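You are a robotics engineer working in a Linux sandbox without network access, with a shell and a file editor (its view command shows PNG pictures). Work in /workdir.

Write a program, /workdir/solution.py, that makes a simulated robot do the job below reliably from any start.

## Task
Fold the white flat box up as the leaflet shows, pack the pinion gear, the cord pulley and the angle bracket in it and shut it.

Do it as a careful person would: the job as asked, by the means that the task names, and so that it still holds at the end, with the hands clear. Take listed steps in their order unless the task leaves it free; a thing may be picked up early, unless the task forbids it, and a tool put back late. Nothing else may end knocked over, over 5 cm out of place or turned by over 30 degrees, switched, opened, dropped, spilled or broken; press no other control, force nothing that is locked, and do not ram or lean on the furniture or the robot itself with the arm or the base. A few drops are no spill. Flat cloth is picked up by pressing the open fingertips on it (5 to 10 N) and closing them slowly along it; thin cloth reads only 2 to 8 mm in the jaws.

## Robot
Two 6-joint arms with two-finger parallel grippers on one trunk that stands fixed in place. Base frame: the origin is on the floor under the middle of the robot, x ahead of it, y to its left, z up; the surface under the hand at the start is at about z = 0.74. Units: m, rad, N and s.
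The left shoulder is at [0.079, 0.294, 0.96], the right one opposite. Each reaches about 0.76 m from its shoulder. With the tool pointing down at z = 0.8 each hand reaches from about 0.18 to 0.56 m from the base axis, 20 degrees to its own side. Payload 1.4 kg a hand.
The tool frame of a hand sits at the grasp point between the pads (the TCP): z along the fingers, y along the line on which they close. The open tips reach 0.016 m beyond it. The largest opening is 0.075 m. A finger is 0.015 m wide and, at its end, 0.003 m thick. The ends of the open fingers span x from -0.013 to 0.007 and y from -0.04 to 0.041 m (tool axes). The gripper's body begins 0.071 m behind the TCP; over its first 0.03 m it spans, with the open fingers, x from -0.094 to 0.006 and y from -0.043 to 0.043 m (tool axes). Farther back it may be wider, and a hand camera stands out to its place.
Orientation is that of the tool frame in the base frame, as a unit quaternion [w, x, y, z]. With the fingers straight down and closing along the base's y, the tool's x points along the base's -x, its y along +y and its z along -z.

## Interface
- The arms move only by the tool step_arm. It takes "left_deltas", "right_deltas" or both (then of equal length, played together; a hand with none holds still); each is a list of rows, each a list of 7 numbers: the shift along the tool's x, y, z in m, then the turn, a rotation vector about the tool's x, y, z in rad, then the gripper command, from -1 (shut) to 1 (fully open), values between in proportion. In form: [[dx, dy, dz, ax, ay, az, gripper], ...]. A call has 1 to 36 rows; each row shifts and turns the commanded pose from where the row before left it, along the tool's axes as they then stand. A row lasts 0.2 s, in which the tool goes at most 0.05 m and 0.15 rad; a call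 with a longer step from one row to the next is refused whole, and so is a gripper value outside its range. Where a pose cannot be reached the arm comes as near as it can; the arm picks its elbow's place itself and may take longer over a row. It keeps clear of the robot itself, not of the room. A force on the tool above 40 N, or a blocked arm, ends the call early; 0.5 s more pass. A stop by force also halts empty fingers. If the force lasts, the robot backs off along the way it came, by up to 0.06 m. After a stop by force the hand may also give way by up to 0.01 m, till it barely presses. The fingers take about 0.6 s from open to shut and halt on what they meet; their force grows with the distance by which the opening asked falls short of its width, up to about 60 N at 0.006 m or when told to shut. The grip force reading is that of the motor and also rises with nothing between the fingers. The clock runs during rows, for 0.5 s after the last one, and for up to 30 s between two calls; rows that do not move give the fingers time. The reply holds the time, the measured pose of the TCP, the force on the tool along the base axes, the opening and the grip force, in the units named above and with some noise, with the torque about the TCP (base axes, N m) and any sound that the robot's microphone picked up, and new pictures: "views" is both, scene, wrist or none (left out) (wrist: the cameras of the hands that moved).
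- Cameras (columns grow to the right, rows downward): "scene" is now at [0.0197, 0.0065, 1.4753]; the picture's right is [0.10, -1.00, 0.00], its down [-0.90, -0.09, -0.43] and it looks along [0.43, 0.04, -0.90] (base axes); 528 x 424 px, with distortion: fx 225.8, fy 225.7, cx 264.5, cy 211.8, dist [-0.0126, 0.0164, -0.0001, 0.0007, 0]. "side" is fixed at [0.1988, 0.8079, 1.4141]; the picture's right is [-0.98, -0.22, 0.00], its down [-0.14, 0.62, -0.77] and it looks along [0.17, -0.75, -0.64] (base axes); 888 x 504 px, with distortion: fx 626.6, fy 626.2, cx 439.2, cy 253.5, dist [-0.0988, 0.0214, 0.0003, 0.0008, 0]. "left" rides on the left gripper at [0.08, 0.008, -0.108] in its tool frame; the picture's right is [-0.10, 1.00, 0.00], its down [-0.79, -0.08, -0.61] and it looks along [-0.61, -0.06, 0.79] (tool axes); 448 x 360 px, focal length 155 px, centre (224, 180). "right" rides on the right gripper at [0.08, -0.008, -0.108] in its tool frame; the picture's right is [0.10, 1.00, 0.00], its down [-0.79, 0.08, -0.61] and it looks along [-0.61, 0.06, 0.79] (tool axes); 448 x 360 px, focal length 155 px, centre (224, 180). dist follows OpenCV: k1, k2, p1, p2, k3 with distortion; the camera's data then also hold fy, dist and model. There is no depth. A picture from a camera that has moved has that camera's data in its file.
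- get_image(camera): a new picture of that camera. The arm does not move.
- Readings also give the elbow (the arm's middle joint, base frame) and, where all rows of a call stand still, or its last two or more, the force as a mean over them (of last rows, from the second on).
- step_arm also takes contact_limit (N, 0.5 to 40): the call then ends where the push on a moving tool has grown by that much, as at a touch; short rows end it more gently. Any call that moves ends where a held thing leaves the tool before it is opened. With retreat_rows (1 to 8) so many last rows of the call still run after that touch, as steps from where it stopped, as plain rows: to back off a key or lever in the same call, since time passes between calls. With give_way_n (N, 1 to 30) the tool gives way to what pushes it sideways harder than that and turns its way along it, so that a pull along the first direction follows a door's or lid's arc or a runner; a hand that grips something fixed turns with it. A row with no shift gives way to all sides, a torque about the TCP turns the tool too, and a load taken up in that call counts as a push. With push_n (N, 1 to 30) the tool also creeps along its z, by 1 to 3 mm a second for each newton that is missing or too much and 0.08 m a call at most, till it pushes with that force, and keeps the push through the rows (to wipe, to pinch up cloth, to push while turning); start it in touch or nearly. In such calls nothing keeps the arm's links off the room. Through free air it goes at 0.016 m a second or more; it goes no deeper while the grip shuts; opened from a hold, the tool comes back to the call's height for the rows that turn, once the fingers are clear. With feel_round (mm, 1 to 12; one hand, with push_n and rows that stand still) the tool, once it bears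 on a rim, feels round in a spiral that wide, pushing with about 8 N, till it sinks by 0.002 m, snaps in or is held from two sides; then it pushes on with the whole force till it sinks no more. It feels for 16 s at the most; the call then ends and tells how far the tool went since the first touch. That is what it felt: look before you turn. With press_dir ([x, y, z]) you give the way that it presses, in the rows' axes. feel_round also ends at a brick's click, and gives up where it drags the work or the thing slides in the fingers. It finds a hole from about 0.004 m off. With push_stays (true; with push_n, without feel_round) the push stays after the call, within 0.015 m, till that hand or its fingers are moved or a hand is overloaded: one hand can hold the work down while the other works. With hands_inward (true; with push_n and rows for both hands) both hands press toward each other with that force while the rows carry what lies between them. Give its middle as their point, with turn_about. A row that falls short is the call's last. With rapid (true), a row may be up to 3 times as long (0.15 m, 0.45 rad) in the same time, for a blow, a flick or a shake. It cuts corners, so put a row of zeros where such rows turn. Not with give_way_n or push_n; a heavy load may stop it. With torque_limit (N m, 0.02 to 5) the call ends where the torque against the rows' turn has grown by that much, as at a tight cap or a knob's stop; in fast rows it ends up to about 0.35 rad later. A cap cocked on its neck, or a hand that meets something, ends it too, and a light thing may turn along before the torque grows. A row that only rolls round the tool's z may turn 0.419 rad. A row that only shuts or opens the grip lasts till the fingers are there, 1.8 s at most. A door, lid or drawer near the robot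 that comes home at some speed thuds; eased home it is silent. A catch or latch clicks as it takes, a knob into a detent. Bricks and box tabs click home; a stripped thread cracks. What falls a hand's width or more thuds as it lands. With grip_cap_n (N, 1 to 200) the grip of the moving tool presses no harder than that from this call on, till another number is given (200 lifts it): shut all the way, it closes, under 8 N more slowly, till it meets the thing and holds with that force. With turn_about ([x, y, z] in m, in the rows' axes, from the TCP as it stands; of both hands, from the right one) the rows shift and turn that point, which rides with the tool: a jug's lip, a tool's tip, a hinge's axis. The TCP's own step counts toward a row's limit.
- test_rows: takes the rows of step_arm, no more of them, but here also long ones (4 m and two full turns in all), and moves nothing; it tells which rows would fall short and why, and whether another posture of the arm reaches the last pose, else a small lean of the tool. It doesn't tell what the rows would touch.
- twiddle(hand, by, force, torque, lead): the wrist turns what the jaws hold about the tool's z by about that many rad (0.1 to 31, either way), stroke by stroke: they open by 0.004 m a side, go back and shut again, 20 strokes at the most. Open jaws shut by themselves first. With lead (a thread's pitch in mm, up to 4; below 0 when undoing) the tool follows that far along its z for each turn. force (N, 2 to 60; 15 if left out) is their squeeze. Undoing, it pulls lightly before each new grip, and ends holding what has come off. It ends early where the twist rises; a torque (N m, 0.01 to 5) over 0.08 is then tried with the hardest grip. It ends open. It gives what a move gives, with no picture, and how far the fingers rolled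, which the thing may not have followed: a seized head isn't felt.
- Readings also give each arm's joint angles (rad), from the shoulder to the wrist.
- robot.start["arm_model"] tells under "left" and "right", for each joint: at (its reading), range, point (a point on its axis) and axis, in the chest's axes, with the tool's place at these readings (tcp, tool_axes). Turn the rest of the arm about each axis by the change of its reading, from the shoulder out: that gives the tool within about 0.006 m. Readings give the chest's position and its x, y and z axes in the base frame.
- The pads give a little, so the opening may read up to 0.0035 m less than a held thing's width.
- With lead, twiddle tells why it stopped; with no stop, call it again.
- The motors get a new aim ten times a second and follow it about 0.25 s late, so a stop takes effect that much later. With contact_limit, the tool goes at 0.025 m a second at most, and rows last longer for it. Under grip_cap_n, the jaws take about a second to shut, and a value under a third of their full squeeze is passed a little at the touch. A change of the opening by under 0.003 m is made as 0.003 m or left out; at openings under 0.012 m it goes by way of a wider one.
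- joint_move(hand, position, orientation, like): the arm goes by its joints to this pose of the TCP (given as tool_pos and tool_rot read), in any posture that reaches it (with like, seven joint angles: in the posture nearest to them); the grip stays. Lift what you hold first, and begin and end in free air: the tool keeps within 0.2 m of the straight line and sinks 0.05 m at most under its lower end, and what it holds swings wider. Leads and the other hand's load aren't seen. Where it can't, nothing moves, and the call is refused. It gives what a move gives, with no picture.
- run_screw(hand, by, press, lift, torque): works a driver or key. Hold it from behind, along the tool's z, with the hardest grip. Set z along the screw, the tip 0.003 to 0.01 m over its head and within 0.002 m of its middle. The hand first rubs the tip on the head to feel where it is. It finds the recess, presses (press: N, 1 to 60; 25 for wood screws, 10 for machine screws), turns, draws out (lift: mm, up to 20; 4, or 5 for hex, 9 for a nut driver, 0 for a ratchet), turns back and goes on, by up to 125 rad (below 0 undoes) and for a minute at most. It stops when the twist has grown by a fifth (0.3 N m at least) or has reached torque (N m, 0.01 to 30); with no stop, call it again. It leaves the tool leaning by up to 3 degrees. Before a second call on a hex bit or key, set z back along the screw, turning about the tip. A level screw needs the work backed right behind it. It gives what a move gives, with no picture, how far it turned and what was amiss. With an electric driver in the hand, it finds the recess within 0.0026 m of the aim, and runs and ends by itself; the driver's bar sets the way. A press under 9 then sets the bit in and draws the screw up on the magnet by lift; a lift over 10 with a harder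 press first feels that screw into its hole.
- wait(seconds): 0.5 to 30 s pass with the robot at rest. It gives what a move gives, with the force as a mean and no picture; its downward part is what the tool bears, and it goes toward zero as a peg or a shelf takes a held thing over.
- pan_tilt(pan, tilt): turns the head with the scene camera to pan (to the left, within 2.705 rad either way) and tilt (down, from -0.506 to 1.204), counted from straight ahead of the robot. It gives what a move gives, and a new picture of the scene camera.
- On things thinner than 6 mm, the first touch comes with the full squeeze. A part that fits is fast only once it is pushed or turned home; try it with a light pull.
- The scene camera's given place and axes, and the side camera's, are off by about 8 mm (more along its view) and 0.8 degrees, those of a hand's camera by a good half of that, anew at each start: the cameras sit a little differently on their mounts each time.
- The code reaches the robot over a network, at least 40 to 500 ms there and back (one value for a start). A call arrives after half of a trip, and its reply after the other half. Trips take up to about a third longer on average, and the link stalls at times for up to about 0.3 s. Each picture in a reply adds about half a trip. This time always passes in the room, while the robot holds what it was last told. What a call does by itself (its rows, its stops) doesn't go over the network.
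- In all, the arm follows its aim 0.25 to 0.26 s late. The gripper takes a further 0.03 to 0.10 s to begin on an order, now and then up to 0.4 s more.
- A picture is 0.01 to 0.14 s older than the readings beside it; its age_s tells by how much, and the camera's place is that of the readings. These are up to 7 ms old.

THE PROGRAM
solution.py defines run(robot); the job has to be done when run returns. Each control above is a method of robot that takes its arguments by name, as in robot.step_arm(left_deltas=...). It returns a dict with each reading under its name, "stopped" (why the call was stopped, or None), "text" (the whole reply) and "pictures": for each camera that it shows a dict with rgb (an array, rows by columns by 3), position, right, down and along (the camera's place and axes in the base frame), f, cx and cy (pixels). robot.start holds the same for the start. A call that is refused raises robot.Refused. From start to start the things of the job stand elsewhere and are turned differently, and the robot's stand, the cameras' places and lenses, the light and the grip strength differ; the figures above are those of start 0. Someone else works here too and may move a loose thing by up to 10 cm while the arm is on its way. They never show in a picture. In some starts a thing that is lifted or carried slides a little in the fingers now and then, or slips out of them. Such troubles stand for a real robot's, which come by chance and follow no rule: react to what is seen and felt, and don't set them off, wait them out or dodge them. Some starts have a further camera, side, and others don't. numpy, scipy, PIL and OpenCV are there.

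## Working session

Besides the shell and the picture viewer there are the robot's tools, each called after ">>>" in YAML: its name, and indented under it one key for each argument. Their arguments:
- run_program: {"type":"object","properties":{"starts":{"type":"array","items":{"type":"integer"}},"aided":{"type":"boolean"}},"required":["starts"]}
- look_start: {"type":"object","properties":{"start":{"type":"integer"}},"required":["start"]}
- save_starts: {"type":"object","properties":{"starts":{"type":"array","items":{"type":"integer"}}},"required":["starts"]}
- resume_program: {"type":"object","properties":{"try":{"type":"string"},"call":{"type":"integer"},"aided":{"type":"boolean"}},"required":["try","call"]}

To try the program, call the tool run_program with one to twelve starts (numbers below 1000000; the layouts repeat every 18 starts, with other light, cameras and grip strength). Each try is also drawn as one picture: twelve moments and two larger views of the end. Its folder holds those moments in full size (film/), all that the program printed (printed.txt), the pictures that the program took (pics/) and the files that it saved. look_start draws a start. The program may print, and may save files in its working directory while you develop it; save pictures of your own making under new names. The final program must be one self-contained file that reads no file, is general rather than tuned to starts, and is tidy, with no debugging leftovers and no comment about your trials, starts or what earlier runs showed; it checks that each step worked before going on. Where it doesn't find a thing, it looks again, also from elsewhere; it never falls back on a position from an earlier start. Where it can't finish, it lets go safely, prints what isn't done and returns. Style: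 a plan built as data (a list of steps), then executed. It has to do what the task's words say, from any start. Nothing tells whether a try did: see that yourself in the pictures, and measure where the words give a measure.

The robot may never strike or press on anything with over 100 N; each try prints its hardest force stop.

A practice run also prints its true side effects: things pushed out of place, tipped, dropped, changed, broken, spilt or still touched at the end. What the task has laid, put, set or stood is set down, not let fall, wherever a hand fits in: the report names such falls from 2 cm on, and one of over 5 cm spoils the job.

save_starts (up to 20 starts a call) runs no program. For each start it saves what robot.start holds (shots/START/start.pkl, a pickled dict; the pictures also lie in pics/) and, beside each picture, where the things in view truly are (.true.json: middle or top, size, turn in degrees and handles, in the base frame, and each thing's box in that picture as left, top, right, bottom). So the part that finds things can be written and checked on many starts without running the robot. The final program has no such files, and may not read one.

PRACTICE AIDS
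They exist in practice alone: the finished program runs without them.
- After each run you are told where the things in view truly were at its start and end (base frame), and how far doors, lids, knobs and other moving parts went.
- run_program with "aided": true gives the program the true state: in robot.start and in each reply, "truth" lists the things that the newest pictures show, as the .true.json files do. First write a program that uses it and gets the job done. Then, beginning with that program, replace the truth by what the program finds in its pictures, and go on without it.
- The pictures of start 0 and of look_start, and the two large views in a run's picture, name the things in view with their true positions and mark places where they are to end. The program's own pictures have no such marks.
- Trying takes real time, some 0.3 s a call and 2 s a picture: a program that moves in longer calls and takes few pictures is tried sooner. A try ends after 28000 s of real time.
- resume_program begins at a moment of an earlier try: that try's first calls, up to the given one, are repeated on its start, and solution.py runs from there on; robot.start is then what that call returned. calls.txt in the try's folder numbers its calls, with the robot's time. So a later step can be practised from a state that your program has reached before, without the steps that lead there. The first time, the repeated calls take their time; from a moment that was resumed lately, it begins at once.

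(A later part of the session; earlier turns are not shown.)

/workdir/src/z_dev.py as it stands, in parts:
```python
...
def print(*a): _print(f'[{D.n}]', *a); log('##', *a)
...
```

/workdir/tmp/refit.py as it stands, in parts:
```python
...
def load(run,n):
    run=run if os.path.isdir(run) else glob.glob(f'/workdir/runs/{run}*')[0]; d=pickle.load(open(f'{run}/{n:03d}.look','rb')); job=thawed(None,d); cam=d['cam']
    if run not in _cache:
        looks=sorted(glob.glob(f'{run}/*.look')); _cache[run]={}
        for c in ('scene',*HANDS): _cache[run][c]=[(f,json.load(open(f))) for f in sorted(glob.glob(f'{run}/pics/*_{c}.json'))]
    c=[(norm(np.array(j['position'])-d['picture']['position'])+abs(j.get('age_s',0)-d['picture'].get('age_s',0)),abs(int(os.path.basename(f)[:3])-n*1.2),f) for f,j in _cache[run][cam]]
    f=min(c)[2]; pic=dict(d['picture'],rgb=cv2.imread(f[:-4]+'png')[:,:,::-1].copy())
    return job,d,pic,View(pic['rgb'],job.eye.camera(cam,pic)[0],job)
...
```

>>> run_program:
  starts: [3,8,17]
  aided: true

```text
start 3: the program ran to its end; ended at 72 s after 36 calls; force stops 0; side effects: none; picture: runs/069_start3/film.png
truly, at the start (base frame, m): white flat box middle [0.267, -0.029, 0.741], turned -87.0 degrees; pinion gear middle [0.227, 0.149, 0.751], turned 125.0 degrees; white flat box inside top [0.268, -0.028, 0.743], turned -87.0 degrees; cord pulley middle [0.456, -0.229, 0.75], turned 32.0 degrees; angle bracket middle [0.215, -0.227, 0.751], turned -165.0 degrees; white flat box left side middle [0.261, 0.076, 0.741], turned to 0.0 degrees (shut 90.0, open 0.0); white flat box left back ear middle [0.341, 0.081, 0.741], turned to 0.0 degrees (shut 90.0, open 0.0); white flat box left front ear middle [0.179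, 0.072, 0.741], turned to 0.0 degrees (shut 90.0, open 0.0); white flat box back wall middle [0.348, -0.024, 0.741], turned to -0.0 degrees (shut 90.0, open 0.0); white flat box front wall middle [0.185, -0.033, 0.741], turned to -0.0 degrees (shut 90.0, open 0.0); white flat box wall top middle [0.164, -0.034, 0.741], turned to -0.0 degrees (shut 90.0, open 0.0); white flat box inner wall middle [0.142, -0.036, 0.741], turned to -0.0 degrees (shut 90.0, open 0.0); white flat box left lid wing middle [0.421, 0.076, 0.741], turned to 0.0 degrees (shut 90.0, open 0.0); white flat box lid middle [0.424, -0.02, 0.741], turned to -0.0 degrees (shut 90.0, open 0.0); white flat box right side middle [0.272, -0.134, 0.741], turned to 0.0 degrees (shut 90.0, open 0.0); white flat box right back ear middle [0.353, -0.129, 0.741], turned to 0.0 degrees (shut 90.0, open 0.0)
truly, at the end (base frame, m): white flat box middle [0.267, -0.029, 0.741], turned -87.0 degrees; pinion gear middle [0.227, 0.149, 0.751], turned 125.0 degrees; white flat box inside top [0.268, -0.028, 0.743], turned -87.0 degrees; cord pulley middle [0.456, -0.229, 0.75], turned 32.0 degrees; angle bracket middle [0.215, -0.227, 0.751], turned -165.0 degrees; white flat box right back ear middle [0.353, -0.129, 0.741], turned to 0.0 degrees (shut 90.0, open 0.0); white flat box right lid wing middle [0.431, -0.115, 0.741], turned to 0.0 degrees (shut 90.0, open 0.0); white flat box right side middle [0.272, -0.134, 0.741], turned to 0.0 degrees (shut 90.0, open 0.0); white flat box left back ear middle [0.341, 0.081, 0.741], turned to 0.0 degrees (shut 90.0, open 0.0); white flat box left lid wing middle [0.421, 0.076, 0.741], turned to 0.0 degrees (shut 90.0, open 0.0); white flat box left side middle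 [0.261, 0.076, 0.741], turned to 0.0 degrees (shut 90.0, open 0.0); white flat box right front ear middle [0.191, -0.138, 0.741], turned to 0.0 degrees (shut 90.0, open 0.0); white flat box back wall middle [0.348, -0.024, 0.741], turned to -0.0 degrees (shut 90.0, open 0.0); white flat box lid middle [0.424, -0.02, 0.741], turned to -0.0 degrees (shut 90.0, open 0.0); white flat box lid flap middle [0.495, -0.016, 0.741], turned to 0.0 degrees (shut 90.0, open 0.0); white flat box left front ear middle [0.179, 0.072, 0.741], turned to 0.0 degrees (shut 90.0, open 0.0)
truly, parts that move: white flat box left side turns from 90 (shut) to 0 (open) degrees: 0 at the start, 0 to 0 on the way, 0 at the end; white flat box left back ear turns from 90 (shut) to 0 (open) degrees: 0 at the start, 0 to 0 on the way, 0 at the end; white flat box left front ear turns from 90 (shut) to 0 (open) degrees: 0 at the start, 0 to 0 on the way, 0 at the end; white flat box back wall turns from 90 (shut) to 0 (open) degrees: -0 at the start, -0 to -0 on the way, -0 at the end; white flat box front wall turns from 90 (shut) to 0 (open) degrees: -0 at the start, -0 to -0 on the way, -0 at the end; white flat box wall top turns from 90 (shut) to 0 (open) degrees: -0 at the start, -0 to -0 on the way, -0 at the end; white flat box inner wall turns from 90 (shut) to 0 (open) degrees: -0 at the start, -0 to -0 on the way, -0 at the end; white flat box left lid wing turns from 90 (shut) to 0 (open) degrees: 0 at the start, 0 to 0 on the way, 0 at the end

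start 8: the program ran to its end; ended at 81 s after 36 calls; force stops 0; side effects: none; picture: runs/069_start8/film.png
truly, at the start (base frame, m): white flat box middle [0.438, -0.009, 0.741], turned -114.0 degrees; pinion gear middle [0.284, 0.156, 0.751], turned -149.0 degrees; white flat box inside top [0.439, -0.01, 0.743], turned -114.0 degrees; cord pulley middle [0.433, -0.247, 0.75], turned 110.0 degrees; angle bracket middle [0.324, -0.347, 0.751], turned -70.0 degrees; white flat box inner wall middle [0.324, 0.042, 0.741], turned to 0.0 degrees (shut 90.0, open 0.0); white flat box wall top middle [0.343, 0.033, 0.741], turned to -0.0 degrees (shut 90.0, open 0.0); white flat box front wall middle [0.363, 0.024, 0.741], turned to -0.0 degrees (shut 90.0, open 0.0); white flat box left front ear middle [0.406, 0.12, 0.741], turned to 0.0 degrees (shut 90.0, open 0.0); white flat box right front ear middle [0.32, -0.071, 0.741], turned to 0.0 degrees (shut 90.0, open 0.0); white flat box left side middle [0.481, 0.087, 0.741], turned to 0.0 degrees (shut 90.0, open 0.0); white flat box right side middle [0.395, -0.105, 0.741], turned to 0.0 degrees (shut 90.0, open 0.0); white flat box back wall middle [0.512, -0.043, 0.741], turned to -0.0 degrees (shut 90.0, open 0.0); white flat box right back ear middle [0.468, -0.138, 0.741], turned to 0.0 degrees (shut 90.0, open 0.0); white flat box left back ear middle [0.554, 0.053, 0.741], turned to 0.0 degrees (shut 90.0, open 0.0); white flat box right lid wing middle [0.544, -0.162, 0.741], turned to 0.0 degrees (shut 90.0, open 0.0)
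truly, at the end (base frame, m): white flat box middle [0.438, -0.009, 0.741], turned -114.0 degrees; pinion gear middle [0.284, 0.156, 0.751], turned -149.0 degrees; white flat box inside top [0.439, -0.01, 0.743], turned -114.0 degrees; cord pulley middle [0.433, -0.247, 0.75], turned 110.0 degrees; angle bracket middle [0.324, -0.347, 0.751], turned -70.0 degrees; white flat box left front ear middle [0.406, 0.12, 0.741], turned to 0.0 degrees (shut 90.0, open 0.0); white flat box right side middle [0.395, -0.105, 0.741], turned to 0.0 degrees (shut 90.0, open 0.0); white flat box right front ear middle [0.32, -0.071, 0.741], turned to 0.0 degrees (shut 90.0, open 0.0); white flat box right back ear middle [0.468, -0.138, 0.741], turned to 0.0 degrees (shut 90.0, open 0.0); white flat box inner wall middle [0.324, 0.042, 0.741], turned to 0.0 degrees (shut 90.0, open 0.0); white flat box wall top middle [0.343, 0.033, 0.741], turned to -0.0 degrees (shut 90.0, open 0.0); white flat box front wall middle [0.363, 0.024, 0.741], turned to -0.0 degrees (shut 90.0, open 0.0); white flat box left side middle [0.481, 0.087, 0.741], turned to 0.0 degrees (shut 90.0, open 0.0); white flat box right lid wing middle [0.544, -0.162, 0.741], turned to 0.0 degrees (shut 90.0, open 0.0); white flat box back wall middle [0.512, -0.043, 0.741], turned to -0.0 degrees (shut 90.0, open 0.0); white flat box left back ear middle [0.554, 0.053, 0.741], turned to 0.0 degrees (shut 90.0, open 0.0)
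truly, parts that move: white flat box inner wall turns from 90 (shut) to 0 (open) degrees: 0 at the start, 0 to 0 on the way, 0 at the end; white flat box wall top turns from 90 (shut) to 0 (open) degrees: -0 at the start, -0 to -0 on the way, -0 at the end; white flat box front wall turns from 90 (shut) to 0 (open) degrees: -0 at the start, -0 to -0 on the way, -0 at the end; white flat box left front ear turns from 90 (shut) to 0 (open) degrees: 0 at the start, 0 to 0 on the way, 0 at the end; white flat box right front ear turns from 90 (shut) to 0 (open) degrees: 0 at the start, 0 to 0 on the way, 0 at the end; white flat box left side turns from 90 (shut) to 0 (open) degrees: 0 at the start, 0 to 0 on the way, 0 at the end; white flat box right side turns from 90 (shut) to 0 (open) degrees: 0 at the start, 0 to 0 on the way, 0 at the end; white flat box back wall turns from 90 (shut) to 0 (open) degrees: -0 at the start, -0 to -0 on the way, -0 at the end

start 17: the program ran to its end; ended at 73 s after 36 calls; force stops 0; side effects: none; picture: runs/069_start17/film.png
truly, at the start (base frame, m): white flat box middle [0.382, -0.129, 0.741], turned -85.0 degrees; pinion gear middle [0.359, 0.118, 0.751], turned 151.0 degrees; white flat box inside top [0.384, -0.129, 0.743], turned -85.0 degrees; cord pulley middle [0.586, -0.293, 0.75], turned -74.0 degrees; angle bracket middle [0.459, -0.314, 0.751], turned -173.0 degrees; white flat box left front ear middle [0.291, -0.032, 0.741], turned to 0.0 degrees (shut 90.0, open 0.0); white flat box left side middle [0.372, -0.024, 0.741], turned to 0.0 degrees (shut 90.0, open 0.0); white flat box right front ear middle [0.311, -0.241, 0.741], turned to 0.0 degrees (shut 90.0, open 0.0);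 white flat box right side middle [0.392, -0.234, 0.741], turned to 0.0 degrees (shut 90.0, open 0.0); white flat box wall top middle [0.28, -0.139, 0.741], turned to -0.0 degrees (shut 90.0, open 0.0); white flat box front wall middle [0.301, -0.137, 0.741], turned to -0.0 degrees (shut 90.0, open 0.0); white flat box inner wall middle [0.258, -0.141, 0.741], turned to -0.0 degrees (shut 90.0, open 0.0); white flat box left back ear middle [0.452, -0.017, 0.741], turned to 0.0 degrees (shut 90.0, open 0.0); white flat box right back ear middle [0.472, -0.226, 0.741], turned to 0.0 degrees (shut 90.0, open 0.0); white flat box back wall middle [0.463, -0.121, 0.741], turned to -0.0 degrees (shut 90.0, open 0.0); white flat box left lid wing middle [0.532, -0.019, 0.741], turned to 0.0 degrees (shut 90.0, open 0.0)
truly, at the end (base frame, m): white flat box middle [0.382, -0.129, 0.741], turned -85.0 degrees; pinion gear middle [0.359, 0.118, 0.751], turned 151.0 degrees; white flat box inside top [0.384, -0.129, 0.743], turned -85.0 degrees; cord pulley middle [0.586, -0.293, 0.75], turned -74.0 degrees; angle bracket middle [0.459, -0.314, 0.751], turned -173.0 degrees; white flat box right side middle [0.392, -0.234, 0.741], turned to 0.0 degrees (shut 90.0, open 0.0); white flat box right front ear middle [0.311, -0.241, 0.741], turned to 0.0 degrees (shut 90.0, open 0.0); white flat box right back ear middle [0.472, -0.226, 0.741], turned to 0.0 degrees (shut 90.0, open 0.0); white flat box front wall middle [0.301, -0.137, 0.741], turned to -0.0 degrees (shut 90.0, open 0.0); white flat box wall top middle [0.28, -0.139, 0.741], turned to -0.0 degrees (shut 90.0, open 0.0); white flat box back wall middle [0.463, -0.121, 0.741], turned to -0.0 degrees (shut 90.0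, open 0.0); white flat box right lid wing middle [0.55, -0.209, 0.741], turned to 0.0 degrees (shut 90.0, open 0.0); white flat box inner wall middle [0.258, -0.141, 0.741], turned to -0.0 degrees (shut 90.0, open 0.0); white flat box lid middle [0.539, -0.114, 0.741], turned to -0.0 degrees (shut 90.0, open 0.0); white flat box left side middle [0.372, -0.024, 0.741], turned to 0.0 degrees (shut 90.0, open 0.0); white flat box left front ear middle [0.291, -0.032, 0.741], turned to 0.0 degrees (shut 90.0, open 0.0)
truly, parts that move: white flat box left front ear turns from 90 (shut) to 0 (open) degrees: 0 at the start, 0 to 0 on the way, 0 at the end; white flat box left side turns from 90 (shut) to 0 (open) degrees: 0 at the start, 0 to 0 on the way, 0 at the end; white flat box right front ear turns from 90 (shut) to 0 (open) degrees: 0 at the start, 0 to 0 on the way, 0 at the end; white flat box right side turns from 90 (shut) to 0 (open) degrees: 0 at the start, 0 to 0 on the way, 0 at the end; white flat box wall top turns from 90 (shut) to 0 (open) degrees: -0 at the start, -0 to -0 on the way, -0 at the end; white flat box front wall turns from 90 (shut) to 0 (open) degrees: -0 at the start, -0 to -0 on the way, -0 at the end; white flat box inner wall turns from 90 (shut) to 0 (open) degrees: -0 at the start, -0 to -0 on the way, -0 at the end; white flat box left back ear turns from 90 (shut) to 0 (open) degrees: 0 at the start, 0 to 0 on the way, 0 at the end
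```

```bash
cd /workdir; cat > tmp/fr.py <<'EOF'
import pickle,numpy as np
np.set_printoptions(precision=2,suppress=True,linewidth=200)
R={s:pickle.load(open(f'runs/069_start{s}/rec.pkl','rb')) for s in (3,8,17)}
for tail in ((0,0),(.4,.1,0),(.5,.2,.05,0)):
  for kind in ('free','line'):
    rs=[r for s in R for r in R[s] if r['tail']==tail and r['kind']==kind]
    out=[]
    for j in range(6):
        x=np.array([np.degrees(r['sent'][j]-r['joints'][j])*r['head'][j] for r in rs if abs(r['head'][j])>.99]); out.append(f'{x.mean():.2f}+-{x.std():.2f}')
    print(tail,kind,*out)
print()
for s in R:
  for h in ('left','right'):
    rs=[r for r in R[s] if r['h']==h and len(r['tail'])>2]; out=[]
    for j in range(6):
        q=[r for r in rs if abs(r['head'][j])>.99]; y=np.array([np.degrees(r['sent'][j]-r['joints'][j]) for r in q]); A=np.array([[r['head'][j],1] for r in q]); c=np.linalg.lstsq(A,y,rcond=None)[0]; out.append(f'{c[0]:.2f} {c[1]:+.2f} ({(y-A@c).std():.2f})')
    print(s,h[0],' | '.join(out))
for j in (1,2,3,4):
  print('joint',j)
  for r in sorted([r for r in R[3] if r['h']=='left' and len(r['tail'])>2],key=lambda r:(r['head'][j],r['w'][j])): print(f"   {r['head'][j]:.0f} w{r['w'][j]:.2f} lag {np.degrees(r['sent'][j]-r['joints'][j]):.2f} step {np.degrees(r['step'][j]):.2f} {r['kind']} {len(r['tail'])}",end=';')
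  print()
EOF
python3 tmp/fr.py
```

```text
(0, 0) free 0.24+-0.21 0.64+-0.29 0.55+-0.39 0.30+-0.32 0.55+-0.17 0.48+-0.22
(0, 0) line 0.24+-0.20 0.72+-0.27 0.66+-0.33 0.44+-0.29 0.46+-0.17 0.40+-0.26
(0.4, 0.1, 0) free 0.27+-0.17 0.57+-0.23 0.45+-0.23 0.34+-0.19 0.54+-0.17 0.47+-0.18
(0.4, 0.1, 0) line 0.27+-0.13 0.63+-0.21 0.53+-0.24 0.44+-0.24 0.51+-0.16 0.45+-0.17
(0.5, 0.2, 0.05, 0) free 0.24+-0.14 0.53+-0.18 0.46+-0.25 0.26+-0.21 0.46+-0.14 0.48+-0.17
(0.5, 0.2, 0.05, 0) line 0.28+-0.13 0.69+-0.18 0.53+-0.20 0.42+-0.17 0.54+-0.21 0.47+-0.18

3 l 0.24 +0.11 (0.11) | 0.62 -0.04 (0.18) | 0.56 -0.13 (0.15) | 0.44 -0.02 (0.19) | 0.49 -0.04 (0.14) | 0.45 +0.01 (0.15)
3 r 0.27 -0.04 (0.07) | 0.66 -0.04 (0.15) | 0.53 -0.03 (0.19) | 0.38 +0.02 (0.19) | 0.54 -0.17 (0.15) | 0.52 -0.04 (0.13)
8 l 0.27 +0.04 (0.17) | 0.63 -0.07 (0.23) | 0.48 -0.06 (0.23) | 0.38 +0.00 (0.27) | 0.54 -0.08 (0.16) | 0.42 +0.08 (0.18)
8 r 0.29 +0.09 (0.13) | 0.58 -0.15 (0.25) | 0.47 +0.01 (0.25) | 0.36 +0.05 (0.19) | 0.42 -0.05 (0.12) | 0.48 +0.08 (0.16)
17 l 0.25 +0.05 (0.14) | 0.59 +0.03 (0.19) | 0.51 -0.16 (0.20) | 0.28 +0.03 (0.21) | 0.54 -0.09 (0.12) | 0.50 -0.03 (0.20)
17 r 0.26 +0.01 (0.14) | 0.56 +0.01 (0.15) | 0.48 -0.05 (0.24) | 0.36 -0.06 (0.20) | 0.50 -0.06 (0.13) | 0.43 -0.02 (0.16)
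joint 1
   -1 w3.45 lag -0.45 step -2.38 free 3;   -1 w3.75 lag -0.39 step -3.28 free 3;   -1 w4.85 lag -0.46 step -3.02 line 4;   -1 w4.91 lag -0.74 step -2.91 line 4;   -1 w5.67 lag -0.49 step -6.01 free 4;   -1 w6.36 lag -0.89 step -1.88 line 4;   -1 w6.52 lag -0.79 step -0.24 free 4;   -1 w6.98 lag -0.57 step -2.08 free 3;   -1 w7.17 lag -0.90 step -3.58 line 4;   -1 w7.60 lag -0.70 step -0.28 line 3;   -1 w7.72 lag -0.68 step -1.77 free 3;   -1 w7.80 lag -0.77 step -0.14 free 4;   1 w3.81 lag 0.38 step 0.88 line 3;   1 w4.18 lag 0.13 step 2.97 line 3;   1 w5.74 lag 0.34 step 3.12 free 4;   1 w6.71 lag 0.82 step 0.25 line 4;   1 w6.91 lag 0.72 step 4.28 free 4;   1 w7.26 lag 0.54 step 1.68 free 3;   1 w7.37 lag 0.64 step 0.79 line 3;   1 w7.58 lag 0.58 step 2.00 line 3;   1 w8.11 lag 0.72 step 1.67 line 4;   1 w8.23 lag 0.68 step 1.54 free 4;   1 w9.80 lag 0.72 step 5.55 free 3;   1 w9.82 lag 0.68 step 0.22 line 3;
joint 2
   -1 w4.41 lag -0.80 step -5.52 free 4;   -1 w4.44 lag -0.90 step -2.74 line 4;   -1 w4.63 lag -0.53 step -0.82 line 3;   -1 w4.69 lag -0.62 step -1.14 line 3;   -1 w4.74 lag -0.81 step -0.42 line 3;   -1 w4.76 lag -0.74 step -6.79 free 3;   -1 w4.90 lag -0.59 step -6.93 free 4;   -1 w4.93 lag -0.65 step -3.37 free 4;   -1 w4.97 lag -0.65 step -2.05 free 3;   -1 w5.21 lag -0.59 step -0.64 free 4;   1 w4.31 lag 0.64 step 2.97 line 3;   1 w4.33 lag 0.34 step 0.29 free 4;   1 w4.44 lag 0.57 step 2.59 line 4;   1 w4.62 lag 0.27 step 5.41 free 3;   1 w4.64 lag 0.26 step 8.15 free 4;   1 w4.69 lag 0.31 step 1.60 line 4;   1 w4.72 lag 0.09 step 5.64 free 3;   1 w4.87 lag 0.60 step 1.70 line 3;   1 w4.88 lag 0.58 step 4.78 line 4;   1 w4.89 lag 0.31 step 3.25 free 3;   1 w4.89 lag 0.53 step 0.47 line 3;   1 w4.91 lag 0.34 step 2.80 free 3;   1 w5.03 lag 0.71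 step 0.27 line 4;   1 w5.03 lag 0.41 step 1.27 line 4;
joint 3
   -1 w-0.13 lag -0.55 step -1.79 line 4;   -1 w0.11 lag -0.24 step -2.98 free 4;   -1 w0.12 lag -0.02 step -0.08 free 3;   -1 w0.14 lag -0.59 step -1.70 line 3;   -1 w0.20 lag -0.28 step -3.12 free 3;   -1 w0.22 lag -0.68 step -4.91 line 3;   -1 w0.24 lag -0.62 step -0.56 line 3;   -1 w0.25 lag -0.53 step -1.22 line 4;   -1 w0.33 lag -0.42 step -4.42 free 3;   -1 w0.35 lag -0.43 step -1.33 free 3;   -1 w0.39 lag -0.63 step -2.60 line 3;   -1 w0.40 lag -0.72 step -2.83 line 4;   -1 w0.41 lag -0.62 step -1.30 line 3;   -1 w0.44 lag -0.05 step -0.07 free 4;   1 w-0.19 lag 0.55 step 4.63 free 4;   1 w-0.14 lag 0.61 step 3.03 line 4;   1 w-0.11 lag 0.47 step 1.06 free 4;   1 w-0.02 lag 0.53 step 0.62 line 3;   1 w-0.00 lag 0.38 step 2.95 free 3;   1 w0.09 lag 0.49 step 1.65 line 4;   1 w0.24 lag 0.28 step 3.42 free 4;   1 w0.35 lag 0.17 step 3.42 line 4;   1 w0.37 lag 0.33 step 1.81 free 4;   1 w0.40 lag 0.38 step 1.33 free 3;
joint 4
   -1 w-0.14 lag -0.56 step -0.35 line 4;   -1 w-0.01 lag -0.48 step -0.57 line 3;   -1 w0.12 lag -0.53 step -4.46 free 3;   -1 w0.22 lag -0.70 step -0.46 free 3;   -1 w0.23 lag -0.59 step -0.43 line 4;   -1 w0.25 lag -0.60 step -2.63 free 3;   -1 w0.27 lag -0.42 step -0.64 free 3;   -1 w0.27 lag -0.33 step -1.57 free 3;   -1 w0.28 lag -0.38 step -0.94 free 4;   -1 w0.28 lag -0.87 step -0.29 line 4;   -1 w0.28 lag -0.45 step -0.43 line 3;   -0 w-0.08 lag -0.31 step -0.05 line 4;   0 w0.22 lag 0.18 step 0.07 line 3;   1 w0.06 lag 0.25 step -0.00 line 4;   1 w-0.15 lag 0.52 step 2.18 free 4;   1 w-0.08 lag 0.32 step 1.61 free 4;   1 w-0.07 lag 0.34 step 0.24 line 4;   1 w-0.06 lag 0.33 step 2.09 free 4;   1 w-0.02 lag 0.53 step 0.57 free 3;   1 w0.06 lag 0.52 step 0.96 free 4;   1 w0.11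 lag 0.36 step 0.16 line 3;   1 w0.22 lag 0.58 step 1.15 free 4;   1 w0.25 lag 0.30 step 0.24 line 3;   1 w0.26 lag 0.72 step 0.50 line 3;
```

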